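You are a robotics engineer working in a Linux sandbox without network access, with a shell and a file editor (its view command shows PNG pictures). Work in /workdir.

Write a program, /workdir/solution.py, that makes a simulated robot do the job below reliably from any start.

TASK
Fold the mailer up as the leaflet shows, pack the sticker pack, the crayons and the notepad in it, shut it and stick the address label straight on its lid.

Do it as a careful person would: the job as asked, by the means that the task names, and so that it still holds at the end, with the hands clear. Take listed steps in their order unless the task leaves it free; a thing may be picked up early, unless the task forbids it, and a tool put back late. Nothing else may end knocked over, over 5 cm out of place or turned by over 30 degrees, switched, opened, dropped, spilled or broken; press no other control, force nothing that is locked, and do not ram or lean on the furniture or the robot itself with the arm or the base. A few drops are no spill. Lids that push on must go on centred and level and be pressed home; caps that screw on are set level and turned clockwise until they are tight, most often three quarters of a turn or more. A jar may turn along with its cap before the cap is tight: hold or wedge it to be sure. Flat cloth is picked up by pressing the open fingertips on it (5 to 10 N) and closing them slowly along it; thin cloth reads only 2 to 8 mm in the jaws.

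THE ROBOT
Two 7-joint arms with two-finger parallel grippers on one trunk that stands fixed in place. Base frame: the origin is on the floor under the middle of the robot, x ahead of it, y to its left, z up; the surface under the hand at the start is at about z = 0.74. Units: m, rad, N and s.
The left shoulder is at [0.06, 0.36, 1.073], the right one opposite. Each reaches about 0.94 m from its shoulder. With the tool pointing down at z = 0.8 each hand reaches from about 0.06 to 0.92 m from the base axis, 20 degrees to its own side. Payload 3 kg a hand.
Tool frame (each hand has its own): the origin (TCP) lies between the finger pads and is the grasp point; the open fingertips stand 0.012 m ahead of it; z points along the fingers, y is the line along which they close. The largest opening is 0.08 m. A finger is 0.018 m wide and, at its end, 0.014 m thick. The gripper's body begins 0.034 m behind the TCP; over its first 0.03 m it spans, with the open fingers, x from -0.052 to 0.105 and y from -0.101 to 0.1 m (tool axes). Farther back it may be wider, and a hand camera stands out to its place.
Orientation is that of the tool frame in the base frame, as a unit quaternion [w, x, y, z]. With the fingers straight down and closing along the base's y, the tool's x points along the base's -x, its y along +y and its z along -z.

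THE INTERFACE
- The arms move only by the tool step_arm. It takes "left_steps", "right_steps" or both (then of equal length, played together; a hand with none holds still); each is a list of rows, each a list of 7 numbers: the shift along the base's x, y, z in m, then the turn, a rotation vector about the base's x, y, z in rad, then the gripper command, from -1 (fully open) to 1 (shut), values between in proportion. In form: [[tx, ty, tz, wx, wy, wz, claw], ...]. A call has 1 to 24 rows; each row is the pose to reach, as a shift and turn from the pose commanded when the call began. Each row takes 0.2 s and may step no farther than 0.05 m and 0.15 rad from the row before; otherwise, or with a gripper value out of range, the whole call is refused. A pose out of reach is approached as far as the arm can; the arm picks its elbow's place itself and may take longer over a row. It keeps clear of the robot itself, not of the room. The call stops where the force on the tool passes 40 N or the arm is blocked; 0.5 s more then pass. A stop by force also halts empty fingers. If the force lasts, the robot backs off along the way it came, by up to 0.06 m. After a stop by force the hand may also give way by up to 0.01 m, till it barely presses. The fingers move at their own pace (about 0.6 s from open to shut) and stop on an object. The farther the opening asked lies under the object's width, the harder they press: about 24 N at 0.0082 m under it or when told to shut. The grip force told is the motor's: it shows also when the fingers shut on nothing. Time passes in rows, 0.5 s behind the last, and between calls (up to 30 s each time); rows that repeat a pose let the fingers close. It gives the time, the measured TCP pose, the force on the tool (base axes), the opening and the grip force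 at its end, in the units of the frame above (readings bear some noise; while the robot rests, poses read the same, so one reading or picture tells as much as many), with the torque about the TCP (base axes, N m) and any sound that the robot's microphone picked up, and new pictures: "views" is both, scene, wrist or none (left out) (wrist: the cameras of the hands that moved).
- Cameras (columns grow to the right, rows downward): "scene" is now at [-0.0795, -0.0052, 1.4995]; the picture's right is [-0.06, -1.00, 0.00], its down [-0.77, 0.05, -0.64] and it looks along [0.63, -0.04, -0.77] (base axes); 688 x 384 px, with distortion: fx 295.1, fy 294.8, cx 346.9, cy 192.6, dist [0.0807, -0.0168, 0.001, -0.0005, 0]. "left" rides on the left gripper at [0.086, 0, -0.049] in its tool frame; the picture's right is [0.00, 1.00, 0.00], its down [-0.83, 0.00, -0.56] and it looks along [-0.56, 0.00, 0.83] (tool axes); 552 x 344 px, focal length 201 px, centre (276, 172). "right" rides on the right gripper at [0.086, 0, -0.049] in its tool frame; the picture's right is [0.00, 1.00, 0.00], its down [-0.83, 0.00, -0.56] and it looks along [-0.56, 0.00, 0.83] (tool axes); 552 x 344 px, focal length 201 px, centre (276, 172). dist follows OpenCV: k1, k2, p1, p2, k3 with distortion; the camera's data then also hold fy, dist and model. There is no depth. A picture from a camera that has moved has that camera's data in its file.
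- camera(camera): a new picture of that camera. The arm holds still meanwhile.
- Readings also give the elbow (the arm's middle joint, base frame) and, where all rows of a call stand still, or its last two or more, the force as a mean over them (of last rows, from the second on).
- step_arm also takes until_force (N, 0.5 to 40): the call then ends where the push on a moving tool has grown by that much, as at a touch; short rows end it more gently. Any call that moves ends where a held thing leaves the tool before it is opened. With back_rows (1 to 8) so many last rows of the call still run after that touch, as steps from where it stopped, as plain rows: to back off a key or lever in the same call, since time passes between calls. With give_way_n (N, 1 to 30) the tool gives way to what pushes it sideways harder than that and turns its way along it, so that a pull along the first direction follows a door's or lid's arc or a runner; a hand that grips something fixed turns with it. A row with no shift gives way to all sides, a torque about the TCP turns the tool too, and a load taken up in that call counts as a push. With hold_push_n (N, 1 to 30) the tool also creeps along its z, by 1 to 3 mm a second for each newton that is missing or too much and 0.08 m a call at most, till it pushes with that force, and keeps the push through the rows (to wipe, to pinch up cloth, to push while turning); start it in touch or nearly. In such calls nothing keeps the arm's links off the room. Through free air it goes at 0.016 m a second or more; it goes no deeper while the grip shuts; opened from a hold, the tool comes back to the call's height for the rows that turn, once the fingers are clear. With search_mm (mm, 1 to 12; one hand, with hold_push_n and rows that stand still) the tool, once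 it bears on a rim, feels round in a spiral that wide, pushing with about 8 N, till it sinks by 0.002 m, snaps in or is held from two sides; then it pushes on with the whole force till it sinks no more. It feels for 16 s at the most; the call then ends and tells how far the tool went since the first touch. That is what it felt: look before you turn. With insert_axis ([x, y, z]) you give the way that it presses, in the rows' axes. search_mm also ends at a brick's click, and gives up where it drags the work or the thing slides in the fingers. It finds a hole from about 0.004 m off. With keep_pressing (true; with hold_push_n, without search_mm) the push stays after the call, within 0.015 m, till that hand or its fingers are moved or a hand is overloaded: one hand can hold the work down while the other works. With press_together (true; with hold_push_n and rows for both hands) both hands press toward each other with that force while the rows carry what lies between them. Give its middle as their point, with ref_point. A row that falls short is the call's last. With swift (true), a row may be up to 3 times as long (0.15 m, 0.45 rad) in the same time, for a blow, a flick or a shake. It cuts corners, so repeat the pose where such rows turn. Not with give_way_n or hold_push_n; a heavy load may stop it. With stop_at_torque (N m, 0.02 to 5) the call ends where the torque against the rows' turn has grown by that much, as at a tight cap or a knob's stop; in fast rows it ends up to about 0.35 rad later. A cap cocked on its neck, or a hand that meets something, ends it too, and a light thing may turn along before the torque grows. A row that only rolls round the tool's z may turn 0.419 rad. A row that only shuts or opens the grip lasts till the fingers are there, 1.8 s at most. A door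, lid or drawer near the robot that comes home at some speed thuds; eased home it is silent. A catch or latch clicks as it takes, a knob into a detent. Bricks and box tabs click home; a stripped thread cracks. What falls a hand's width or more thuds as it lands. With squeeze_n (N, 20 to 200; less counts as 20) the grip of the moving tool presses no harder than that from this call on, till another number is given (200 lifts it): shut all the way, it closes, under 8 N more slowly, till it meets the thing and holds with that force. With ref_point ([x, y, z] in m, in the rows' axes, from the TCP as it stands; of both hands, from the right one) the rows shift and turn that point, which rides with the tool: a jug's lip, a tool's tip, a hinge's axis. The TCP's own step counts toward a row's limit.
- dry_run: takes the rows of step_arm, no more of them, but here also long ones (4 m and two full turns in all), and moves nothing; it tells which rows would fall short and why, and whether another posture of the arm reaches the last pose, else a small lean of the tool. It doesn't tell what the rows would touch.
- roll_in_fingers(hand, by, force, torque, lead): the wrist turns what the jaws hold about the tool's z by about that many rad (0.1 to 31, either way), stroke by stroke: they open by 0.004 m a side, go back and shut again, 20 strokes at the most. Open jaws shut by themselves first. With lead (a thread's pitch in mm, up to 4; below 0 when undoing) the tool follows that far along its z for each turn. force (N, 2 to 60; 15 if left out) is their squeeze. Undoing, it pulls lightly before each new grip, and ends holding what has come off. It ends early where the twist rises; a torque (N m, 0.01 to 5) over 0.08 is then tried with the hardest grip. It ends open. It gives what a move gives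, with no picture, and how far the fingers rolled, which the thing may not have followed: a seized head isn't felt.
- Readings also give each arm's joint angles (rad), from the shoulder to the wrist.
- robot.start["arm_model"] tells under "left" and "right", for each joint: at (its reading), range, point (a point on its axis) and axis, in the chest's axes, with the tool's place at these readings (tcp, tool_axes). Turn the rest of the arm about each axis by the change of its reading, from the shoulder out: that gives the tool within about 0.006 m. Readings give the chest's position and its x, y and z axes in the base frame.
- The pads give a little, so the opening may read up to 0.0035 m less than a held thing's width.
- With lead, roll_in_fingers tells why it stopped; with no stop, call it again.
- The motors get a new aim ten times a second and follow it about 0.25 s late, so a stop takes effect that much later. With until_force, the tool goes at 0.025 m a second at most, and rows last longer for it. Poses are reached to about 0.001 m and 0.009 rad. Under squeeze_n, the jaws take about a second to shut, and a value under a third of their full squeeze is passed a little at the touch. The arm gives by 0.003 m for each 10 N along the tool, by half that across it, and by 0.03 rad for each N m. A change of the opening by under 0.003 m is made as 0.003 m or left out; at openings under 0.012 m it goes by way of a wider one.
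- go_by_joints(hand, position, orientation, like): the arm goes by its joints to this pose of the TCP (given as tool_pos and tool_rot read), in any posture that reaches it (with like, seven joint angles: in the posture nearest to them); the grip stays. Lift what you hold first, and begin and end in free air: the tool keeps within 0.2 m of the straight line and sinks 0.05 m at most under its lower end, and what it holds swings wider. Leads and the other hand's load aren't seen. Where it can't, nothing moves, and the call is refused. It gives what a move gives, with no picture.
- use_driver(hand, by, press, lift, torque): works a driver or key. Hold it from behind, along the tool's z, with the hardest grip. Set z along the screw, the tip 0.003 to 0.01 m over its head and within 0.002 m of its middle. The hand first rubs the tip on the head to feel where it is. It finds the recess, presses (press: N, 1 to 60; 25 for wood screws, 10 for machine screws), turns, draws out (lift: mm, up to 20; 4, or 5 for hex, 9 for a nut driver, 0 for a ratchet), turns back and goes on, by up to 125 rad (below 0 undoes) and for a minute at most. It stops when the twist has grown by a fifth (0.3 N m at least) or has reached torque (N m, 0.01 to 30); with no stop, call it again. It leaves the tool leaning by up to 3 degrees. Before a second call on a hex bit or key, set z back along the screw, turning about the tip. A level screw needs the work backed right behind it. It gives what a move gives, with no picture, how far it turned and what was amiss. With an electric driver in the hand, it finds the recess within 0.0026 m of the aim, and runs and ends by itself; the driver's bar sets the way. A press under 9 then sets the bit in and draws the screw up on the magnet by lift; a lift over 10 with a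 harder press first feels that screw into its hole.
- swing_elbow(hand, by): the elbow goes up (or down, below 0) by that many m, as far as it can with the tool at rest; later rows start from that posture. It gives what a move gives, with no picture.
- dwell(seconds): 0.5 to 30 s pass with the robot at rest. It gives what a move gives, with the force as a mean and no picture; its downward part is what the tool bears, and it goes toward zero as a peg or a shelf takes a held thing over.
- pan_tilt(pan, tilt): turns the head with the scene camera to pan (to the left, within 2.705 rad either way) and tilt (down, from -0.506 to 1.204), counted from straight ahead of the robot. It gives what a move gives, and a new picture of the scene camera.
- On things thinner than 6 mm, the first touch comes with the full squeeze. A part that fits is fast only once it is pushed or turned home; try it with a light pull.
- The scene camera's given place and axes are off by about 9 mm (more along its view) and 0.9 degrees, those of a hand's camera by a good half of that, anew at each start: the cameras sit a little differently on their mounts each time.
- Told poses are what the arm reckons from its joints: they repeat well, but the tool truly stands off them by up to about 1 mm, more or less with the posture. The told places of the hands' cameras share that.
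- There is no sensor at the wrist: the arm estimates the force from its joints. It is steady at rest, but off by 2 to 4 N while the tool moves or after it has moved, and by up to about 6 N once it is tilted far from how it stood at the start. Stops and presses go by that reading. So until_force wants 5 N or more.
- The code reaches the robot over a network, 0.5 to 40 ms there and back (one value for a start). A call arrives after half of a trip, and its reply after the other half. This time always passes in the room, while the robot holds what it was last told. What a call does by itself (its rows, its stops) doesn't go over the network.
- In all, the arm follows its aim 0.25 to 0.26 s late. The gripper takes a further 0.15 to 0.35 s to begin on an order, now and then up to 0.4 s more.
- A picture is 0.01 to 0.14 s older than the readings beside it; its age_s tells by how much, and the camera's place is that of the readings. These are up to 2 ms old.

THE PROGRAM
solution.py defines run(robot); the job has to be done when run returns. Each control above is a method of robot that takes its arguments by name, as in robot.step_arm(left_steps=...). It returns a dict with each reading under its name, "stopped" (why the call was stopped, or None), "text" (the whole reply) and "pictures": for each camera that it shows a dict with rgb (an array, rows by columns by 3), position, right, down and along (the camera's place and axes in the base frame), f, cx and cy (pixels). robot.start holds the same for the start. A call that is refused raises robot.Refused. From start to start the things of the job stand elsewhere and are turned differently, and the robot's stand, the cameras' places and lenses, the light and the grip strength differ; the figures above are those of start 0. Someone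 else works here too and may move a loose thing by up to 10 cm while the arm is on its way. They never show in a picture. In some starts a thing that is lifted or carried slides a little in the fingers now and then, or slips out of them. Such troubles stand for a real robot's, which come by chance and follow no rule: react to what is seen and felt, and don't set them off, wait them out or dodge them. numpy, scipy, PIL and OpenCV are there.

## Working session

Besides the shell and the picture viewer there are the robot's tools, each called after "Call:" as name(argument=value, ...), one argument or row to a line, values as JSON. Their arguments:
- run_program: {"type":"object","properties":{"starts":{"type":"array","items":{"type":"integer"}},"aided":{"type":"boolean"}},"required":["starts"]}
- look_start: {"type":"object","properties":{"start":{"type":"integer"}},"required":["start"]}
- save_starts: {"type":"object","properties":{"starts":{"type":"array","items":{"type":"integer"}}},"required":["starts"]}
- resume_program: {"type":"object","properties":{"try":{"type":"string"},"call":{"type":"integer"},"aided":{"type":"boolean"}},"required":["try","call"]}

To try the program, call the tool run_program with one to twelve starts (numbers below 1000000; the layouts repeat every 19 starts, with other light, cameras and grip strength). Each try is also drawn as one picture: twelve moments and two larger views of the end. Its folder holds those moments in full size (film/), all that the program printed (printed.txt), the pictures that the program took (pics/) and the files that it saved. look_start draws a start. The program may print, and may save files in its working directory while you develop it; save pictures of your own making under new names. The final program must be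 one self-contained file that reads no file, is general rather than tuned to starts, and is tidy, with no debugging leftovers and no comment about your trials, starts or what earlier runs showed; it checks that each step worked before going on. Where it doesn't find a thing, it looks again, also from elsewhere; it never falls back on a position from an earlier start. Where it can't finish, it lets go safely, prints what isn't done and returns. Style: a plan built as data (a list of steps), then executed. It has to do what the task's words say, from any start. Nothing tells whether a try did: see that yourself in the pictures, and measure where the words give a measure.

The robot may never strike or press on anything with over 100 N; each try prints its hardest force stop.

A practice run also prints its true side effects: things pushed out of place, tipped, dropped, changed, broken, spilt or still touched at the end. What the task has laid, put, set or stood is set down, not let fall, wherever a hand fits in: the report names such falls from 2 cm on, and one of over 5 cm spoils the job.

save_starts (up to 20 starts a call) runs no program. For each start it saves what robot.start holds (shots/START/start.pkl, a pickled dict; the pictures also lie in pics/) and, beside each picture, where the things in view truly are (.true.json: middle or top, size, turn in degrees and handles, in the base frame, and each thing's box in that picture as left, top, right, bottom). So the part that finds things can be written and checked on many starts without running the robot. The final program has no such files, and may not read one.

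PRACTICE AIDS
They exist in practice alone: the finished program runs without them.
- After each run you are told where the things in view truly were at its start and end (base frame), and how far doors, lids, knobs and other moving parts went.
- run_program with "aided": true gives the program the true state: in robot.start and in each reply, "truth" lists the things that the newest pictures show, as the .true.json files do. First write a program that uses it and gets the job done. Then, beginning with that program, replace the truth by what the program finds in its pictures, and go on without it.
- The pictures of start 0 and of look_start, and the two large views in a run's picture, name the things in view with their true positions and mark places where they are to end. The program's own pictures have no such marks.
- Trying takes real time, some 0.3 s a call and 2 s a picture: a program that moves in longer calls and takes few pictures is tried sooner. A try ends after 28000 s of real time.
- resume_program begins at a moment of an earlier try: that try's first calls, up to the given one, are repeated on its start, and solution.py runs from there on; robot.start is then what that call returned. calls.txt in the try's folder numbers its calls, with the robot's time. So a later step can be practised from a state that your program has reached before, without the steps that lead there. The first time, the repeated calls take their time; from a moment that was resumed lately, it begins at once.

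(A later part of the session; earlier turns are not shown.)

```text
truly, at the start (base frame, m): mailer middle [0.491, -0.141, 0.741], turned -57.0 degrees; sticker pack middle [0.554, 0.26, 0.752], turned 98.0 degrees; mailer inside top [0.494, -0.139, 0.743], turned -57.0 degrees; crayons middle [0.475, 0.249, 0.753], turned 99.0 degrees; notepad middle [0.634, 0.271, 0.752], turned 96.0 degrees; address label middle [0.567, -0.448, 0.815], turned -118.0 degrees; order tray middle [0.553, 0.26, 0.745], turned 98.0 degrees; mailer left lid wing middle [0.578, 0.046, 0.741], turned to 0.0 degrees (shut 90.0, open 0.0); mailer left back ear middle [0.497, 0.008, 0.741], turned to 0.0 degrees (shut 90.0, open 0.0); mailer right wall top middle [0.579, -0.275, 0.741], turned to 0.0 degrees (shut 90.0, open 0.0); mailer right outer wall middle [0.561, -0.248, 0.741], turned to -0.0 degrees (shut 90.0, open 0.0); mailer tuck flap middle [0.705, 0.0, 0.741], turned to -0.0 degrees (shut 90.0, open 0.0); mailer right inner wall middle [0.596, -0.301, 0.741], turned to 0.0 degrees (shut 90.0, open 0.0); mailer right front ear middle [0.485, -0.29, 0.741], turned to -0.0 degrees (shut 90.0, open 0.0); mailer lid middle [0.636, -0.045, 0.741], turned to -0.0 degrees (shut 90.0, open 0.0); mailer right back ear middle [0.63, -0.195, 0.741], turned to 0.0 degrees (shut 90.0, open 0.0)
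truly, at the end (base frame, m): address label middle [0.476, -0.052, 0.799], turned -89.0 degrees; order tray middle [0.553, 0.26, 0.745], turned 98.0 degrees; label feeder middle [0.605, -0.467, 0.777], turned -117.0 degrees; mailer right wall top middle [0.479, -0.131, 0.8], turned to 88.1 degrees (shut 90.0, open 0.0); mailer left wall top middle [0.475, 0.059, 0.8], turned to 87.1 degrees (shut 90.0, open 0.0); mailer right outer wall middle [0.479, -0.135, 0.771], turned to 89.5 degrees (shut 90.0, open 0.0); mailer left outer wall middle [0.475, 0.062, 0.771], turned to 89.5 degrees (shut 90.0, open 0.0); mailer right inner wall middle [0.479, -0.127, 0.771], turned to 91.2 degrees (shut 90.0, open 0.0); mailer left inner wall middle [0.475, 0.055, 0.771], turned to 92.2 degrees (shut 90.0, open 0.0); mailer lid middle [0.478, -0.036, 0.797], turned to 91.5 degrees (shut 90.0, open 0.0); mailer front wall middle [0.418, -0.037, 0.77], turned to 89.3 degrees (shut 90.0, open 0.0)
truly, parts that move: mailer left lid wing turns from 90 (shut) to 0 (open) degrees: 0 at the start, -4.3 to 168.2 on the way, 89 at the end; mailer left back ear turns from 90 (shut) to 0 (open) degrees: 0 at the start, -11.9 to 156.5 on the way, 89.5 at the end; mailer right wall top turns from 90 (shut) to 0 (open) degrees: 0 at the start, 0 to 99.2 on the way, 88.1 at the end; mailer right outer wall turns from 90 (shut) to 0 (open) degrees: -0 at the start, -0.1 to 90.4 on the way, 89.5 at the end; mailer tuck flap turns from 90 (shut) to 0 (open) degrees: -0 at the start, -1 to 117.8 on the way, 88 at the end; mailer right inner wall turns from 90 (shut) to 0 (open) degrees: 0 at the start, 0 to 111.1 on the way, 91.2 at the end; mailer right front ear turns from 90 (shut) to 0 (open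) degrees: -0 at the start, -0 to 151.9 on the way, 89.5 at the end; mailer lid turns from 90 (shut) to 0 (open) degrees: -0 at the start, -7.7 to 91.5 on the way, 91.5 at the end

start 88: the program ran to its end; ended at 894 s after 665 calls; force stops 0; side effects: none; picture: runs/078_start88/film.png
truly, at the start (base frame, m): mailer middle [0.469, -0.167, 0.741], turned -54.0 degrees; sticker pack middle [0.52, 0.249, 0.752], turned 95.0 degrees; mailer inside top [0.472, -0.165, 0.743], turned -54.0 degrees; crayons middle [0.441, 0.242, 0.753], turned 97.0 degrees; notepad middle [0.6, 0.257, 0.752], turned 94.0 degrees; address label middle [0.611, -0.443, 0.815], turned -87.0 degrees; order tray middle [0.519, 0.249, 0.745], turned 95.0 degrees; label feeder middle [0.652, -0.441, 0.777], turned -87.0 degrees; mailer right inner wall middle [0.583, -0.322, 0.741], turned to 0.0 degrees (shut 90.0, open 0.0); mailer right wall top middle [0.564, -0.296, 0.741], turned to 0.0 degrees (shut 90.0, open 0.0); mailer right outer wall middle [0.545, -0.27, 0.741], turned to -0.0 degrees (shut 90.0, open 0.0); mailer right front ear middle [0.471, -0.316, 0.741], turned to -0.0 degrees (shut 90.0, open 0.0); mailer right back ear middle [0.611, -0.213, 0.741], turned to 0.0 degrees (shut 90.0, open 0.0); mailer left lid wing middle [0.546, 0.024, 0.741], turned to 0.0 degrees (shut 90.0, open 0.0); mailer right lid wing middle [0.675, -0.15, 0.741], turned to 0.0 degrees (shut 90.0, open 0.0); mailer front wall middle [0.398, -0.219, 0.741], turned to 0.0 degrees (shut 90.0, open 0.0)
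truly, at the end (base frame, m): address label middle [0.518, -0.061, 0.799], turned -87.0 degrees; order tray middle [0.515, 0.249, 0.745], turned 96.0 degrees; label feeder middle [0.654, -0.441, 0.777], turned -87.0 degrees; mailer right wall top middle [0.517, -0.139, 0.8], turned to 88.8 degrees (shut 90.0, open 0.0); mailer left wall top middle [0.507, 0.051, 0.8], turned to 86.4 degrees (shut 90.0, open 0.0); mailer right outer wall middle [0.517, -0.142, 0.771], turned to 89.5 degrees (shut 90.0, open 0.0); mailer left outer wall middle [0.507, 0.054, 0.771], turned to 89.5 degrees (shut 90.0, open 0.0); mailer right inner wall middle [0.517, -0.135, 0.771], turned to 90.5 degrees (shut 90.0, open 0.0); mailer left inner wall middle [0.507, 0.047, 0.771], turned to 92.9 degrees (shut 90.0, open 0.0); mailer lid middle [0.513, -0.044, 0.797], turned to 91.5 degrees (shut 90.0, open 0.0); mailer front wall middle [0.453, -0.047, 0.77], turned to 89.5 degrees (shut 90.0, open 0.0)
truly, parts that move: mailer right inner wall turns from 90 (shut) to 0 (open) degrees: 0 at the start, -0.2 to 110.1 on the way, 90.5 at the end; mailer right wall top turns from 90 (shut) to 0 (open) degrees: 0 at the start, -0.4 to 99.1 on the way, 88.8 at the end; mailer right outer wall turns from 90 (shut) to 0 (open) degrees: -0 at the start, -0.2 to 90.4 on the way, 89.5 at the end; mailer right front ear turns from 90 (shut) to 0 (open) degrees: -0 at the start, -1.9 to 148.3 on the way, 89.5 at the end; mailer right back ear turns from 90 (shut) to 0 (open) degrees: 0 at the start, -11.1 to 157.5 on the way, 89.5 at the end; mailer left lid wing turns from 90 (shut) to 0 (open) degrees: 0 at the start, 0 to 168.7 on the way, 89 at the end; mailer right lid wing turns from 90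 (shut) to 0 (open) degrees: 0 at the start, -9.3 to 169.8 on the way, 89.5 at the end; mailer front wall turns from 90 (shut) to 0 (open) degrees: 0 at the start, -4.4 to 135.3 on the way, 89.5 at the end
shut the lid: a move was stopped: stopped in row 1 (left hand): the held thing left the tool; the commanded pose is now the measured one
shut the lid: the tuck flap stands at only 57 degrees

start 90: the program ran to its end; ended at 806 s after 594 calls; force stops 0; side effects: none; picture: runs/078_start90/film.png
truly, at the start (base frame, m): mailer middle [0.426, -0.086, 0.741], turned -104.0 degrees; sticker pack middle [0.486, 0.303, 0.752], turned 119.0 degrees; mailer inside top [0.43, -0.087, 0.743], turned -104.0 degrees; crayons middle [0.416, 0.265, 0.753], turned 120.0 degrees; notepad middle [0.557, 0.342, 0.752], turned 117.0 degrees; address label middle [0.556, -0.342, 0.815], turned -84.0 degrees; mailer right lid wing middle [0.571, -0.233, 0.741], turned to 0.0 degrees (shut 90.0, open 0.0); label feeder middle [0.598, -0.337, 0.777], turned -84.0 degrees; mailer right back ear middle [0.481, -0.224, 0.741], turned to 0.0 degrees (shut 90.0, open 0.0); mailer lid middle [0.595, -0.128, 0.741], turned to -0.0 degrees (shut 90.0, open 0.0); mailer back wall middle [0.512, -0.107, 0.741], turned to -0.0 degrees (shut 90.0, open 0.0); mailer tuck flap middle [0.676, -0.147, 0.741], turned to -0.0 degrees (shut 90.0, open 0.0); mailer right outer wall middle [0.395, -0.21, 0.741], turned to -0.0 degrees (shut 90.0, open 0.0); mailer right wall top middle [0.388, -0.241, 0.741], turned to 0.0 degrees (shut 90.0, open 0.0); mailer right inner wall middle [0.38, -0.272, 0.741], turned to 0.0 degrees (shut 90.0, open 0.0); mailer left lid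 wing middle [0.623, -0.023, 0.741], turned to 0.0 degrees (shut 90.0, open 0.0)
truly, at the end (base frame, m): address label middle [0.467, -0.059, 0.799], turned -89.0 degrees; order tray middle [0.485, 0.302, 0.745], turned 119.0 degrees; label feeder middle [0.599, -0.337, 0.777], turned -84.0 degrees; mailer left wall top middle [0.46, 0.054, 0.8], turned to 85.4 degrees (shut 90.0, open 0.0); mailer right wall top middle [0.466, -0.137, 0.8], turned to 90.2 degrees (shut 90.0, open 0.0); mailer right outer wall middle [0.466, -0.14, 0.771], turned to 89.5 degrees (shut 90.0, open 0.0); mailer left outer wall middle [0.46, 0.057, 0.771], turned to 89.5 degrees (shut 90.0, open 0.0); mailer left inner wall middle [0.46, 0.05, 0.772], turned to 93.8 degrees (shut 90.0, open 0.0); mailer right inner wall middle [0.466, -0.133, 0.771], turned to 89.1 degrees (shut 90.0, open 0.0); mailer lid middle [0.464, -0.041, 0.797], turned to 91.5 degrees (shut 90.0, open 0.0); mailer front wall middle [0.404, -0.043, 0.77], turned to 89.4 degrees (shut 90.0, open 0.0)
truly, parts that move: mailer right lid wing turns from 90 (shut) to 0 (open) degrees: 0 at the start, -9.7 to 167.4 on the way, 88.9 at the end; mailer right back ear turns from 90 (shut) to 0 (open) degrees: 0 at the start, -11.7 to 156.4 on the way, 89.5 at the end; mailer lid turns from 90 (shut) to 0 (open) degrees: -0 at the start, -8.2 to 91.5 on the way, 91.5 at the end; mailer back wall turns from 90 (shut) to 0 (open) degrees: -0 at the start, -2.7 to 141.6 on the way, 90.8 at the end; mailer tuck flap turns from 90 (shut) to 0 (open) degrees: -0 at the start, -0.3 to 118.7 on the way, 88 at the end; mailer right outer wall turns from 90 (shut) to 0 (open) degrees: -0 at the start, -0.3 to 90.4 on the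 way, 89.5 at the end; mailer right wall top turns from 90 (shut) to 0 (open) degrees: 0 at the start, -0.5 to 99.2 on the way, 90.2 at the end; mailer right inner wall turns from 90 (shut) to 0 (open) degrees: 0 at the start, 0 to 100.8 on the way, 89.1 at the end

start 91: the program ran to its end; ended at 823 s after 616 calls; force stops 2, the hardest at 40 N; side effects: none; picture: runs/078_start91/film.png
truly, at the start (base frame, m): mailer middle [0.444, -0.212, 0.741], turned -99.0 degrees; sticker pack middle [0.481, 0.242, 0.752], turned -113.0 degrees; mailer inside top [0.448, -0.213, 0.743], turned -99.0 degrees; crayons middle [0.554, 0.212, 0.753], turned -111.0 degrees; notepad middle [0.406, 0.274, 0.752], turned -115.0 degrees; address label middle [0.517, -0.452, 0.815], turned -117.0 degrees; mailer back wall middle [0.531, -0.226, 0.741], turned to -0.0 degrees (shut 90.0, open 0.0); mailer lid middle [0.617, -0.24, 0.741], turned to -0.0 degrees (shut 90.0, open 0.0); mailer right lid wing middle [0.601, -0.347, 0.741], turned to 0.0 degrees (shut 90.0, open 0.0); mailer right back ear middle [0.511, -0.345, 0.741], turned to 0.0 degrees (shut 90.0, open 0.0); mailer tuck flap middle [0.698, -0.253, 0.741], turned to -0.0 degrees (shut 90.0, open 0.0); mailer left lid wing middle [0.635, -0.133, 0.741], turned to 0.0 degrees (shut 90.0, open 0.0); mailer right outer wall middle [0.424, -0.338, 0.741], turned to -0.0 degrees (shut 90.0, open 0.0); mailer left back ear middle [0.549, -0.106, 0.741], turned to 0.0 degrees (shut 90.0, open 0.0); label feeder middle [0.554, -0.47, 0.777], turned -117.0 degrees; mailer right wall top middle [0.419, -0.37, 0.741], turned to 0.0 degrees (shut 90.0, open 0.0)
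truly, at the end (base frame, m): address label middle [0.446, -0.067, 0.799], turned -79.0 degrees; order tray middle [0.483, 0.241, 0.745], turned -113.0 degrees; label feeder middle [0.554, -0.471, 0.777], turned -117.0 degrees; mailer left wall top middle [0.422, 0.043, 0.8], turned to 82.9 degrees (shut 90.0, open 0.0); mailer right wall top middle [0.458, -0.144, 0.8], turned to 89.4 degrees (shut 90.0, open 0.0); mailer left outer wall middle [0.421, 0.046, 0.771], turned to 89.6 degrees (shut 90.0, open 0.0); mailer right outer wall middle [0.459, -0.147, 0.771], turned to 89.5 degrees (shut 90.0, open 0.0); mailer left inner wall middle [0.422, 0.039, 0.772], turned to 96.3 degrees (shut 90.0, open 0.0); mailer left lid wing middle [0.423, 0.035, 0.776], turned to 89.0 degrees (shut 90.0, open 0.0); mailer right inner wall middle [0.458, -0.14, 0.771], turned to 89.9 degrees (shut 90.0, open 0.0); mailer lid middle [0.441, -0.05, 0.797], turned to 91.5 degrees (shut 90.0, open 0.0); mailer front wall middle [0.382, -0.062, 0.77], turned to 89.3 degrees (shut 90.0, open 0.0)
truly, parts that move: mailer back wall turns from 90 (shut) to 0 (open) degrees: -0 at the start, -1.6 to 141.3 on the way, 90.8 at the end; mailer lid turns from 90 (shut) to 0 (open) degrees: -0 at the start, -7.8 to 91.5 on the way, 91.5 at the end; mailer right lid wing turns from 90 (shut) to 0 (open) degrees: 0 at the start, -9.1 to 169.5 on the way, 89.1 at the end; mailer right back ear turns from 90 (shut) to 0 (open) degrees: 0 at the start, -1 to 158.4 on the way, 89.5 at the end; mailer tuck flap turns from 90 (shut) to 0 (open) degrees: -0 at the start, -0.5 to 117.9 on the way, 88 at the end; mailer left lid wing turns from 90 (shut) to 0 (open) degrees: 0 at the start, -2.5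 to 166.5 on the way, 89 at the end; mailer right outer wall turns from 90 (shut) to 0 (open) degrees: -0 at the start, -0 to 90.4 on the way, 89.5 at the end; mailer left back ear turns from 90 (shut) to 0 (open) degrees: 0 at the start, -11.2 to 156 on the way, 89.5 at the end

start 92: the program ran to its end; ended at 821 s after 598 calls; force stops 1, the hardest at 40 N; side effects: none; picture: runs/078_start92/film.png
truly, at the start (base frame, m): mailer middle [0.455, -0.201, 0.741], turned -91.0 degrees; sticker pack middle [0.441, 0.264, 0.752], turned -33.0 degrees; mailer inside top [0.459, -0.202, 0.743], turned -91.0 degrees; crayons middle [0.484, 0.33, 0.753], turned -31.0 degrees; notepad middle [0.397, 0.196, 0.752], turned -35.0 degrees; address label middle [0.54, -0.442, 0.815], turned -118.0 degrees; mailer right lid wing middle [0.628, -0.314, 0.741], turned to 0.0 degrees (shut 90.0, open 0.0); label feeder middle [0.577, -0.462, 0.777], turned -118.0 degrees; mailer right back ear middle [0.539, -0.325, 0.741], turned to 0.0 degrees (shut 90.0, open 0.0); mailer lid middle [0.63, -0.206, 0.741], turned to -0.0 degrees (shut 90.0, open 0.0); mailer back wall middle [0.543, -0.204, 0.741], turned to -0.0 degrees (shut 90.0, open 0.0); mailer tuck flap middle [0.712, -0.208, 0.741], turned to -0.0 degrees (shut 90.0, open 0.0); mailer right outer wall middle [0.452, -0.329, 0.741], turned to -0.0 degrees (shut 90.0, open 0.0); mailer right wall top middle [0.451, -0.361, 0.741], turned to 0.0 degrees (shut 90.0, open 0.0); order tray middle [0.441, 0.265, 0.745], turned -33.0 degrees; mailer right inner wall middle [0.45, -0.393, 0.741], turned to 0.0 degrees (shut 90.0, open 0.0)
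truly, at the end (base frame, m): address label middle [0.48, -0.101, 0.799], turned -84.0 degrees; order tray middle [0.441, 0.265, 0.745], turned -33.0 degrees; label feeder middle [0.578, -0.462, 0.777], turned -118.0 degrees; mailer right wall top middle [0.484, -0.179, 0.8], turned to 88.6 degrees (shut 90.0, open 0.0); mailer right outer wall middle [0.484, -0.182, 0.771], turned to 89.5 degrees (shut 90.0, open 0.0); mailer left wall top middle [0.465, 0.011, 0.8], turned to 80.4 degrees (shut 90.0, open 0.0); mailer right inner wall middle [0.484, -0.175, 0.771], turned to 90.7 degrees (shut 90.0, open 0.0); mailer left outer wall middle [0.464, 0.014, 0.771], turned to 89.6 degrees (shut 90.0, open 0.0); mailer left inner wall middle [0.465, 0.007, 0.772], turned to 98.8 degrees (shut 90.0, open 0.0); mailer left lid wing middle [0.466, 0.003, 0.776], turned to 89.0 degrees (shut 90.0, open 0.0); mailer lid middle [0.475, -0.084, 0.797], turned to 91.5 degrees (shut 90.0, open 0.0); mailer front wall middle [0.415, -0.09, 0.77], turned to 89.3 degrees (shut 90.0, open 0.0); mailer tuck flap middle [0.419, -0.09, 0.769], turned to 88.0 degrees (shut 90.0, open 0.0)
truly, parts that move: mailer right lid wing turns from 90 (shut) to 0 (open) degrees: 0 at the start, -1.4 to 168.2 on the way, 88.9 at the end; mailer right back ear turns from 90 (shut) to 0 (open) degrees: 0 at the start, -11.4 to 156 on the way, 89.5 at the end; mailer lid turns from 90 (shut) to 0 (open) degrees: -0 at the start, -8.6 to 91.5 on the way, 91.5 at the end; mailer back wall turns from 90 (shut) to 0 (open) degrees: -0 at the start, -1 to 141.4 on the way, 90.8 at the end; mailer tuck flap turns from 90 (shut) to 0 (open) degrees: -0 at the start, -0.6 to 118.3 on the way, 88 at the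 end; mailer right outer wall turns from 90 (shut) to 0 (open) degrees: -0 at the start, -0.1 to 90.4 on the way, 89.5 at the end; mailer right wall top turns from 90 (shut) to 0 (open) degrees: 0 at the start, -0.5 to 99.1 on the way, 88.6 at the end; mailer right inner wall turns from 90 (shut) to 0 (open) degrees: 0 at the start, -0.1 to 105.6 on the way, 90.7 at the end

start 93: the program ran to its end; ended at 778 s after 587 calls; force stops 0; side effects: none; picture: runs/078_start93/film.png
truly, at the start (base frame, m): mailer middle [0.451, -0.166, 0.741], turned -58.0 degrees; sticker pack middle [0.641, 0.267, 0.752], turned 106.0 degrees; mailer inside top [0.454, -0.164, 0.743], turned -58.0 degrees; crayons middle [0.565, 0.245, 0.753], turned 108.0 degrees; notepad middle [0.719, 0.289, 0.752], turned 104.0 degrees; address label middle [0.496, -0.443, 0.815], turned -83.0 degrees; mailer right back ear middle [0.589, -0.222, 0.741], turned to 0.0 degrees (shut 90.0, open 0.0); mailer back wall middle [0.525, -0.119, 0.741], turned to -0.0 degrees (shut 90.0, open 0.0); mailer right outer wall middle [0.519, -0.274, 0.741], turned to -0.0 degrees (shut 90.0, open 0.0); mailer right wall top middle [0.536, -0.301, 0.741], turned to 0.0 degrees (shut 90.0, open 0.0); mailer left lid wing middle [0.541, 0.02, 0.741], turned to 0.0 degrees (shut 90.0, open 0.0); mailer right lid wing middle [0.657, -0.163, 0.741], turned to 0.0 degrees (shut 90.0, open 0.0); mailer lid middle [0.598, -0.073, 0.741], turned to -0.0 degrees (shut 90.0, open 0.0); mailer right inner wall middle [0.553, -0.328, 0.741], turned to 0.0 degrees (shut 90.0, open 0.0); mailer left back ear middle [0.46, -0.017, 0.741], turned to 0.0 degrees (shut 90.0, open 0.0); mailer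 right front ear middle [0.442, -0.314, 0.741], turned to -0.0 degrees (shut 90.0, open 0.0)
truly, at the end (base frame, m): address label middle [0.471, -0.062, 0.799], turned -86.0 degrees; label feeder middle [0.538, -0.438, 0.777], turned -83.0 degrees; mailer left wall top middle [0.463, 0.049, 0.8], turned to 83.8 degrees (shut 90.0, open 0.0); mailer right wall top middle [0.475, -0.141, 0.8], turned to 87.0 degrees (shut 90.0, open 0.0); mailer left outer wall middle [0.463, 0.053, 0.771], turned to 89.5 degrees (shut 90.0, open 0.0); mailer right outer wall middle [0.475, -0.144, 0.771], turned to 89.5 degrees (shut 90.0, open 0.0); mailer left inner wall middle [0.463, 0.046, 0.772], turned to 95.4 degrees (shut 90.0, open 0.0); mailer right inner wall middle [0.474, -0.137, 0.771], turned to 92.3 degrees (shut 90.0, open 0.0); order tray middle [0.64, 0.267, 0.745], turned 106.0 degrees; mailer lid middle [0.47, -0.046, 0.797], turned to 91.5 degrees (shut 90.0, open 0.0); mailer front wall middle [0.41, -0.049, 0.77], turned to 89.4 degrees (shut 90.0, open 0.0)
truly, parts that move: mailer right back ear turns from 90 (shut) to 0 (open) degrees: 0 at the start, -1.1 to 157.5 on the way, 89.5 at the end; mailer back wall turns from 90 (shut) to 0 (open) degrees: -0 at the start, -0.5 to 141 on the way, 90.8 at the end; mailer right outer wall turns from 90 (shut) to 0 (open) degrees: -0 at the start, -0.1 to 90.4 on the way, 89.5 at the end; mailer right wall top turns from 90 (shut) to 0 (open) degrees: 0 at the start, 0 to 99 on the way, 87 at the end; mailer left lid wing turns from 90 (shut) to 0 (open) degrees: 0 at the start, 0 to 168.6 on the way, 89 at the end; mailer right lid wing turns from 90 (shut) to 0 (open) degrees: 0 at the start, -9 to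 167.5 on the way, 89 at the end; mailer lid turns from 90 (shut) to 0 (open) degrees: -0 at the start, -7.7 to 91.5 on the way, 91.5 at the end; mailer right inner wall turns from 90 (shut) to 0 (open) degrees: 0 at the start, -0.1 to 111.7 on the way, 92.3 at the end
```

```bash
cd /workdir; grep -B2 'TROUBLE\|FALSE\|FAILED\|REFUSED' runs/078*/log.txt | cut -c1-330; grep 'END\|PUSHED' runs/078*/log.txt | cut -c1-260
```

```text
runs/078_start76/log.txt-== 15 shut the lid (call 419, t=598)
runs/078_start76/log.txt-462 t=655 tuck_flap_in:1405 l -45,-22,75 F 0,-1,3 o55.3 g2 | r 86,-67,68 F 0,1,-2 o0.0 g32 stopped in row 1 (left hand): the held thing left the tool; the commanded pose is now the  
runs/078_start76/log.txt:  TROUBLE a move was stopped: stopped in row 1 (left hand): the held thing left the tool; the commanded pose is now the measured one
--
runs/078_start81/log.txt-  #198 t=301 at 0.550,-0.152,-15 [0.95] BW:70 L:9 || M[-0,-0,1 y0.1 t0] BW=70 FW=91 L=9 RBE=84 RFE=78
runs/078_start81/log.txt-  #219 t=338 at 0.552,-0.152,-15 [0.94] LBE:86 LFE:41 BW:76 L:9 || M[0,-1,2 y-0.0 t0] BW=76 FW=90 LBE=86 LFE=79 L=9 RBE=84 RFE=78
runs/078_start81/log.txt:  TROUBLE the left front ear stands at only 41 degrees
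--
runs/078_start81/log.txt-  #241 t=362 at 0.552,-0.153,-15 [0.96] BW:75 L:9 || M[-1,-0,2 y-0.0 t0] BW=75 FW=90 LBE=86 LFE=79 L=9 RBE=84 RFE=78
runs/078_start81/log.txt-  #248 t=375 at 0.551,-0.153,-15 [0.96] LBE:86 LFE:41 BW:75 L:8 || M[-1,0,2 y-0.1 t0] BW=75 FW=90 LBE=86 LFE=82 L=9 RBE=84 RFE=78
runs/078_start81/log.txt:  TROUBLE the left front ear stands at only 41 degrees
--
runs/078_start81/log.txt-  #269 t=397 at 0.553,-0.154,-15 [0.95] BW:75 L:8 || M[-1,-0,2 y-0.0 t0] BW=75 FW=90 LBE=86 LFE=82 L=8 RBE=84 RFE=78
runs/078_start81/log.txt-  #275 t=409 at 0.552,-0.153,-15 [0.95] LBE:86 LFE:41 BW:75 L:8 || M[-1,1,2 y-0.1 t0] BW=75 FW=90 LBE=86 LFE=84 L=8 RBE=84 RFE=78
runs/078_start81/log.txt:  TROUBLE the left front ear stands at only 41 degrees
--
runs/078_start83/log.txt-  #228 t=329 at 0.532,-0.150,-20 [0.95] BW:74 L:9 || M[-1,-1,2 y-0.3 t0] BW=74 FW=90 L=9 RBE=84 RFE=79
runs/078_start83/log.txt-  #248 t=364 at 0.533,-0.151,-20 [0.95] LBE:84 LFE:48 BW:73 L:9 || M[-2,-0,2 y-0.2 t0] BW=73 FW=90 LBE=84 LFE=79 L=9 RBE=84 RFE=79
runs/078_start83/log.txt:  TROUBLE the left front ear stands at only 48 degrees
--
runs/078_start83/log.txt-  #270 t=390 at 0.533,-0.151,-20 [0.94] BW:74 L:8 || M[-1,-0,1 y-0.1 t0] BW=73 FW=90 LBE=84 LFE=79 L=9 RBE=84 RFE=79
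runs/078_start83/log.txt-  #277 t=403 at 0.533,-0.151,-20 [0.95] LBE:85 LFE:48 BW:74 L:8 || M[-1,-1,2 y-0.2 t0] BW=73 FW=90 LBE=84 LFE=83 L=9 RBE=84 RFE=79
runs/078_start83/log.txt:  TROUBLE the left front ear stands at only 48 degrees
--
runs/078_start83/log.txt-  #299 t=427 at 0.534,-0.153,-20 [0.95] BW:74 L:8 || M[-0,-1,2 y-0.0 t0] BW=73 FW=90 LBE=84 LFE=82 L=9 RBE=84 RFE=79
runs/078_start83/log.txt-  #306 t=440 at 0.533,-0.152,-20 [0.95] LBE:84 LFE:48 BW:74 L:7 || M[-0,-1,2 y-0.1 t0] BW=73 FW=90 LBE=84 LFE=84 L=9 RBE=84 RFE=79
runs/078_start83/log.txt:  TROUBLE the left front ear stands at only 48 degrees
--
runs/078_start88/log.txt-== 15 shut the lid (call 425, t=593)
runs/078_start88/log.txt-468 t=648 tuck_flap_in:1405 l -44,-21,75 F 1,-3,1 o56.1 g3 | r 86,-67,69 F 2,-1,-3 o0.0 g23 stopped in row 1 (left hand): the held thing left the tool; the commanded pose is now the  
runs/078_start88/log.txt:  TROUBLE a move was stopped: stopped in row 1 (left hand): the held thing left the tool; the commanded pose is now the measured one
--
runs/078_start88/log.txt-== 15 shut the lid (call 487, t=672, AGAIN)
runs/078_start88/log.txt-  #525 t=722 at 0.508,-0.041,5 [0.92] TF:57 L:52 BW:91 || M[-1,-2,1 y0.2 t0] bw~91 cray[-44,-1,12 y-88 t0] LLW=89 L=51 RLW=90 TF=58 note[41,-1,28 y-90 t0] stic[41,-2,11 y89 t0]
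runs/078_start88/log.txt:  TROUBLE the tuck flap stands at only 57 degrees
runs/078_start76/log.txt:END call 606 t=838 []
runs/078_start78/log.txt:  #164 t=259 at 0.425,0.031,-10 [0.88] BW:73 L:9 || M[-1,1,1 y-0.3 t0] PUSHED order tray 1,11 bw~72 RBE=83
runs/078_start78/log.txt:END call 561 t=769 []
runs/078_start79/log.txt:END call 620 t=829 []
runs/078_start80/log.txt:END call 595 t=795 []
runs/078_start81/log.txt:  #229 t=350 at 0.552,-0.152,-15 [0.88] LFE:59 LBE:86 BW:76 L:9 || M[-0,0,1 y0.1 t0] PUSHED order tray 6,5 bw~76 RBE=84 RFE=78
runs/078_start81/log.txt:END call 275 t=409 ['fold in the left ears']
runs/078_start83/log.txt:END call 306 t=440 ['fold in the left ears']
runs/078_start84/log.txt:END call 589 t=795 []
runs/078_start88/log.txt:  #377 t=532 at 0.483,-0.047,-1 [0.83] BW:88 L:10 || M[0,-2,1 y-0.2 t0] PUSHED order tray -4,0 cray[-42,1,12 y-89 t0] note[39,2,28 y-90 t0] stic[38,2,11 y-90 t0]
runs/078_start88/log.txt:END call 665 t=894 []
runs/078_start90/log.txt:END call 594 t=806 []
runs/078_start91/log.txt:END call 616 t=823 []
runs/078_start92/log.txt:END call 598 t=821 []
runs/078_start93/log.txt:END call 587 t=778 []
```

```bash
cd /workdir && cat src/c_eyes.py | head -230; cat crop.py
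```

```text
# ---------------------------------------------------------------- seeing

WOOD = np.array([200.0, 177.0, 128.0])      # the table top in white light
LABEL = np.array([60.0, 85.0])
Item = namedtuple("Item", "size colour")
ITEMS = {
    "sticker pack": Item((50, 100, 17), lambda r, g, b: (b < 0.56 * g) & (r > 0.95 * g) & (r < 1.3 * g)),
    "crayons": Item((46, 98, 18), lambda r, g, b: (r < 0.86 * g - 4) & (b > r) & (b < 1.1 * g)),
    "notepad": Item((50, 76, 16), lambda r, g, b: (b > 1.14 * g + 4) & (b > 1.05 * r) & (r > g + 2)),
}
LOW, OVER_TRAY, OVER_FEEDER = range(3)
MOUNT_SPREAD = np.array([5.0, 5.0, 10.0, 0.5, 0.5, 0.5])     # mm and degrees that a camera may sit off


def white_balance(picture):
    """The gains that give the table its true colour in a picture that mostly shows the table."""
    colours = cv2.blur(np.float32(picture["rgb"]), (5, 5))[::3, ::3].reshape(-1, 3)
    yellowness = colours[:, 1] - colours[:, 2]
    return WOOD / np.median(colours[yellowness >= np.percentile(yellowness, 88)], axis=0)


class View:
    """A white-balanced picture and its camera. `mount` corrects the camera's told place and axes."""

    def __init__(self, camera, picture, mount, gains):
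        self.camera = camera
        self.told_place = np.array(picture["position"], float)
        self.told_axes = Rotation.from_matrix(np.transpose([picture[k] for k in ("right", "down", "along")])).as_matrix()
        self.focal = np.array([picture["f"], picture.get("fy", picture["f"])])
        self.centre = np.array([picture["cx"], picture["cy"]])
        self.lens = np.array(picture.get("dist", np.zeros(5)), float)
        self.remount(mount)
        self.rgb = np.float32(picture["rgb"] * gains)
        self.size = np.array(self.rgb.shape[1::-1])
        self.red, self.green, self.blue = cv2.split(cv2.GaussianBlur(self.rgb, (0, 0), 0.8))
        self.light = (self.red + self.green + self.blue) / 3 + 10
        self.magenta = 0.68 * self.red + 0.32 * self.blue - self.green      # zero on wood and on all greys
        self.pink = np.float32((self.magenta > 0.075 * self.light) & (self.red > self.blue * 0.92)
                               & (0.35 * self.red + 0.65 * self.blue - self.green > 0.035 * self.light))
        self.wood = np.float32((self.blue < 0.86 * self.green) & (self.blue > 0.45 * self.green)
                               & (self.red > self.green) & (self.light > 55)) * (1 - self.pink)

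    def remount(self, mount):
        self.place = self.told_place + self.told_axes @ mount[:3] / 1000
        self.axes = self.told_axes @ cv2.Rodrigues(np.radians(mount[3:]))[0]

    def _distort(self, flat):
        k1, k2, p1, p2, k3 = self.lens
        x, y = flat[..., 0], flat[..., 1]
        r = np.minimum(x * x + y * y, 2.5)
        bulge = 1 + r * (k1 + r * (k2 + r * k3))
        return np.stack([x * bulge + 2 * p1 * x * y + p2 * (r + 2 * x * x), y * bulge + 2 * p2 * x * y + p1 * (r + 2 * y * y)], -1)

    def project(self, points):
        seen = (points - self.place) @ self.axes
        return self.centre + self.focal * self._distort(seen[..., :2] / np.maximum(seen[..., 2:], 1e-4))

    def rays(self, pixels):
        flat = goal = (pixels - self.centre) / self.focal
        for _ in range(6 if self.lens.any() else 0):
            flat = flat + goal - self._distort(flat)
        return np.concatenate([flat, np.ones_like(flat[..., :1])], -1) @ self.axes.T

    def at_height(self, pixels, z):
        rays = self.rays(np.asarray(pixels, float))
        return self.place + rays * (z - self.place[2]) / np.minimum(rays[..., 2:], -1e-3)

    def shows(self, pixels, margin=0):
        return ((pixels >= margin) & (pixels <= self.size - 1 - margin)).all(-1)

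    @staticmethod
    def sample(image, pixels):
        return map_coordinates(image, [pixels[..., 1], pixels[..., 0]], order=1, prefilter=False)


def panels_met(view, frame, placed, pixels):
    """For each pixel, the number of the nearest panel that its ray meets, or -1."""
    eye, rays = frame.local(view.place), view.rays(pixels) @ frame.axes
    nearest, met = np.full(len(rays), np.inf), np.full(len(rays), -1)
    for number, (name, (axes, shift)) in enumerate(placed.items()):
        start, along = (eye - shift) @ axes, rays @ axes
        way = (CARD * (start[2] > CARD / 2) - start[2]) / (along[:, 2] + 1e-12)
        normals, limits = PANELS[name].bounds
        inside = ((start[:2] + way[:, None] * along[:, :2]) @ normals.T <= limits).all(1) & (way > 0) & (way < nearest)
        nearest[inside], met[inside] = way[inside], number
    return met


def place_points(frame, placed, numbers, points):
    """Where points of the flat blank lie in the room, each on the panel with its number."""
    axes, shifts = (np.array(part) for part in zip(*placed.values()))
    return frame.world(np.einsum("nij,nj->ni", axes[numbers], points) + shifts[numbers])


class Outline:
    """The points of the mailer's rim that stand against the background in a view, and where the view has them."""

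    def __init__(self, view, frame, bends, reach):
        self.view, placed = view, fold(bends)
        eye = frame.local(view.place)
        faces = np.array([CARD * ((eye - shift) @ axes[:, 2] > CARD / 2) for axes, shift in placed.values()])
        numbers, points = RIM.numbers, np.column_stack([RIM.points, faces[RIM.numbers]])
        pixels, ahead, beyond = (view.project(place_points(frame, placed, numbers, points + np.pad(step, ((0, 0), (0, 1)))))
                                 for step in (0 * RIM.outward, RIM.outward[:, ::-1] * (1, -1), RIM.outward))
        normals = (ahead - pixels)[:, ::-1] * (1, -1)
        normals /= np.linalg.norm(normals, axis=1, keepdims=True) + 1e-9
        normals *= np.sign(((beyond - pixels) * normals).sum(1, keepdims=True))
        keep = view.shows(pixels, reach + 3)
        keep &= view.sample(view.pink + view.wood, pixels - 3 * normals) > 0.5        # else something hides it
        for offset, on_card in ((-2.0, True), (1.5, False), (4.0, False)):
            keep &= (panels_met(view, frame, placed, pixels + offset * normals) >= 0) == on_card
        self.numbers, self.points, self.normals = numbers[keep], points[keep], normals[keep]
        self.offsets = self._edge_offsets(pixels[keep], reach)
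        self.found = np.isfinite(self.offsets)
        self.goals = pixels[keep] + np.nan_to_num(self.offsets)[:, None] * self.normals

    def _edge_offsets(self, pixels, reach):
        """How far along its normal each point finds the end of the pink; nan where it finds none."""
        view, steps = self.view, np.arange(-reach, reach + 0.1, 0.5)
        def along(image, offset):
            return view.sample(image, pixels[:, None] + (steps + offset)[None, :, None] * self.normals[:, None])
        drop = along(view.magenta, -1) - along(view.magenta, 1)
        edge = (along(view.pink, -2) > 0.5) & (along(view.pink, 2.5) < 0.5) & (drop > 3)
        best = np.clip(np.argmax(drop * edge / (1 + (steps / reach) ** 2), axis=1), 1, len(steps) - 2)
        before, peak, after = (drop[np.arange(len(pixels)), best + k] for k in (-1, 0, 1))
        offsets = steps[best] + 0.25 * np.clip((after - before) / np.maximum(2 * peak - before - after, 1e-3), -2, 2)
        return np.where(edge.any(1), offsets, np.nan)

    def misses(self, frame, placed):
        pixels = self.view.project(place_points(frame, placed, self.numbers, self.points))
        return ((pixels - self.goals) * self.normals).sum(1)[self.found]


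def fit_mailer(views, frame, bends, free=(), mounts=None, reaches=(10, 6, 3, 2)):
    """Fits the mailer's place, the `free` bends and, if given, the cameras' `mounts` to its outline in the views.

    Gives the frame, the bends and the share of the outline that then lies where it should.
    """
    cameras = sorted(mounts or ())
    def state(values):
        for k, camera in enumerate(cameras):
            mounts[camera] = values[3 + len(free):][6 * k:6 * k + 6] * MOUNT_SPREAD
        for view in views if cameras else ():
            view.remount(mounts[view.camera])
        return frame.moved(*values[:3]), {**bends, **{n: float(bends.get(n, 0) + v) for n, v in zip(free, values[3:])}}
    def misses(values):
        moved, bent = state(values)
        placed = fold(bent)
        return np.concatenate([*(outline.misses(moved, placed) for outline in outlines), values * stiffness])
    stiffness = np.array([0.01] * 3 + [0.1] * len(free) + [1.0] * 6 * len(cameras))
    values = np.zeros(len(stiffness))
    for reach in reaches:
        outlines = [Outline(view, *state(values), reach) for view in views]
        miss = misses(values)
        slopes = np.transpose([(misses(values + 0.01 * unit) - miss) / 0.01 for unit in np.eye(len(values))])
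        step = np.zeros(len(values))
        for _ in range(6):
            weights = 1 / (1 + ((miss + slopes @ step) / (0.25 * reach)) ** 2)
            weights[-len(values):] = 1
            step = -np.linalg.solve(slopes.T * weights @ slopes, slopes.T * weights @ miss)
        values = values + step
    hits = np.sum(np.abs(misses(values)[:-len(values)]) < 1.2)
    return (*state(values), hits / max(60, sum(len(outline.found) for outline in outlines)))


def search_mailer(views, near, bends, shift, angle):
    """The frame, up to `shift` mm and `angle` degrees from `near`, at which most of the mailer falls on pink."""
    points = place_points(Frame((0, 0, 0), 0), fold(bends), *SPOTS)
    for shifts, angles in ((span(-shift, shift, 20), span(-angle, angle, 10)), (span(-18, 18, 6), span(-9, 9, 3))):
        offsets = np.array([(dx, dy, 0) for dx in shifts for dy in shifts])
        scores = np.zeros((len(angles), len(offsets)))
        for k, degrees in enumerate(angles):
            spots = near.moved(0, 0, degrees).world(1000 * points) + offsets[:, None] / 1000
            for view in views:
                pixels = view.project(spots)
                scores[k] += np.where(view.shows(pixels), view.sample(view.pink, pixels), 0.6).sum(1)
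        k, j = np.unravel_index(scores.argmax(), scores.shape)
        near = near.moved(*offsets[j, :2], angles[k])
    return near


def gauge_bend(views, frame, bends, name):
    """Of the ways in which a crease may stand, that in which the panels best match the shades of the views."""
    ways = possible_bends(name)
    placings = [fold({**bends, **way}) for way in ways]
    carried = np.flatnonzero([bool(ways[0].keys() & lineage(panel)) for panel in PANELS])
    rim = np.isin(RIM.numbers, carried)
    costs = np.zeros(len(ways))
    for view in views:
        swept = view.project(np.vstack([place_points(frame, placed, RIM.numbers[rim], np.pad(RIM.points[rim], ((0, 0), (0, 1))))
                                        for placed in placings]))
        low, high = np.clip([swept.min(0) - 4, swept.max(0) + 4], 0, view.size - 1)
        stride = max(1.0, np.sqrt(np.prod(high - low) / 2500))
        pixels = np.mgrid[low[0]:high[0]:stride, low[1]:high[1]:stride].reshape(2, -1).T
        if view.camera in HANDS:        # what is neither card nor table low in the picture may be the hand's own fingers
            pixels = pixels[(view.sample(view.pink + view.wood, pixels) > 0.5) | (pixels[:, 1] < 0.66 * view.size[1])]
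        pink, shade = view.sample(view.pink, pixels) > 0.5, np.log(view.sample(view.light, pixels))
        for k, placed in enumerate(placings):
            met = panels_met(view, frame, placed, pixels)
            on = pink & (met >= 0)
            means = np.bincount(met[on], shade[on], len(PANELS)) / np.maximum(np.bincount(met[on], minlength=len(PANELS)), 1)
            costs[k] += np.sum(pink != (met >= 0)) + np.minimum(((shade[on] - means[met[on]]) / 0.4) ** 2, 1).sum()
    return ways[costs.argmin()]


def stray_share(view, frame, bends):
    """The share of the mailer's visible spots that fall well out on the bare table. Panels seen edge on don't count."""
    spots, lifted = (place_points(frame, fold(bends), SPOTS[0], SPOTS[1] + height * UP) for height in (0, 1000))
    distances = np.linalg.norm(spots - view.place, axis=1)
    facing = np.abs(((lifted - spots) * (spots - view.place)).sum(1)) > 0.25 * distances
    pixels, pixel_size = view.project(spots[facing]), 1000 * distances[facing] / view.focal[0]
    bare = np.sum(view.sample(cv2.distanceTransform(np.uint8(view.wood), cv2.DIST_L2, 3) - 1, pixels) * pixel_size > 3)
    return bare / max(bare + view.sample(view.pink, pixels).sum(), 30)


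def find_table_edge(views, y):
    """The x of the table's front edge near that y, where its bright top ends."""
    xs, ys = np.arange(0.15, 0.55, 0.001), np.linspace(y - 0.3, y + 0.3, 121)
    found = []
    for view in views:
        pixels = view.project(np.stack(np.broadcast_arrays(xs[:, None], ys, TABLE), -1))
        green = view.sample(view.green, pixels)
        usable = view.shows(pixels, 2) & (view.sample(cv2.dilate(view.pink, np.ones((7, 7))), pixels) == 0)
        both = usable[6:] & usable[:-6] & (view.sample(view.wood, pixels)[6:] > 0)
        rise = np.sum((green[6:] - green[:-6]) * both, 1) / np.maximum(both.sum(1), 30)
        if rise.max() > 25:
            near = (np.abs(np.arange(len(rise)) - rise.argmax()) < 5) & (rise > rise.max() / 2)
            found.append(np.average(xs[3:-3][near], weights=rise[near]))
"""crop.py run first last cams cols [x y w h scale]"""
import sys,glob,os,cv2,numpy as np
run=glob.glob(f'/workdir/runs/{sys.argv[1]}*')[0]; a,b=map(int,sys.argv[2:4]); cams=sys.argv[4].split(','); cols=int(sys.argv[5])
box=list(map(float,sys.argv[6:11])) or [250,110,200,170,2]
calls=[int(l.split()[0]) for l in open(run+'/calls.txt') if l.split()[-1] in('camera','pan_tilt')]
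files=[f for f in sorted(glob.glob(run+'/pics/*.png'),key=lambda f:int(os.path.basename(f).split('_')[0])) if not os.path.basename(f).startswith('000')]
ims=[]; x,y,w,h=map(int,box[:4]); W,H=int(w*box[4]),int(h*box[4])
for n,f in zip(calls[::-1],files[::-1]):
    c=os.path.basename(f)[:-4].split('_')[1]
    if a<=n<=b and c in cams:
        im=cv2.imread(f); im=im[y:y+h,x:x+w] if c=='scene' else im[::-1,::-1]
        im=np.ascontiguousarray(cv2.resize(im,(W,H),interpolation=cv2.INTER_CUBIC)); cv2.putText(im,f'{n}',(3,16),0,.6,(0,0,255),2); ims.insert(0,im)
while len(ims)%cols: ims.append(np.zeros_like(ims[0]))
cv2.imwrite('/workdir/tmp/a.png',np.vstack([np.hstack(ims[i:i+cols]) for i in range(0,len(ims),cols)]))
```

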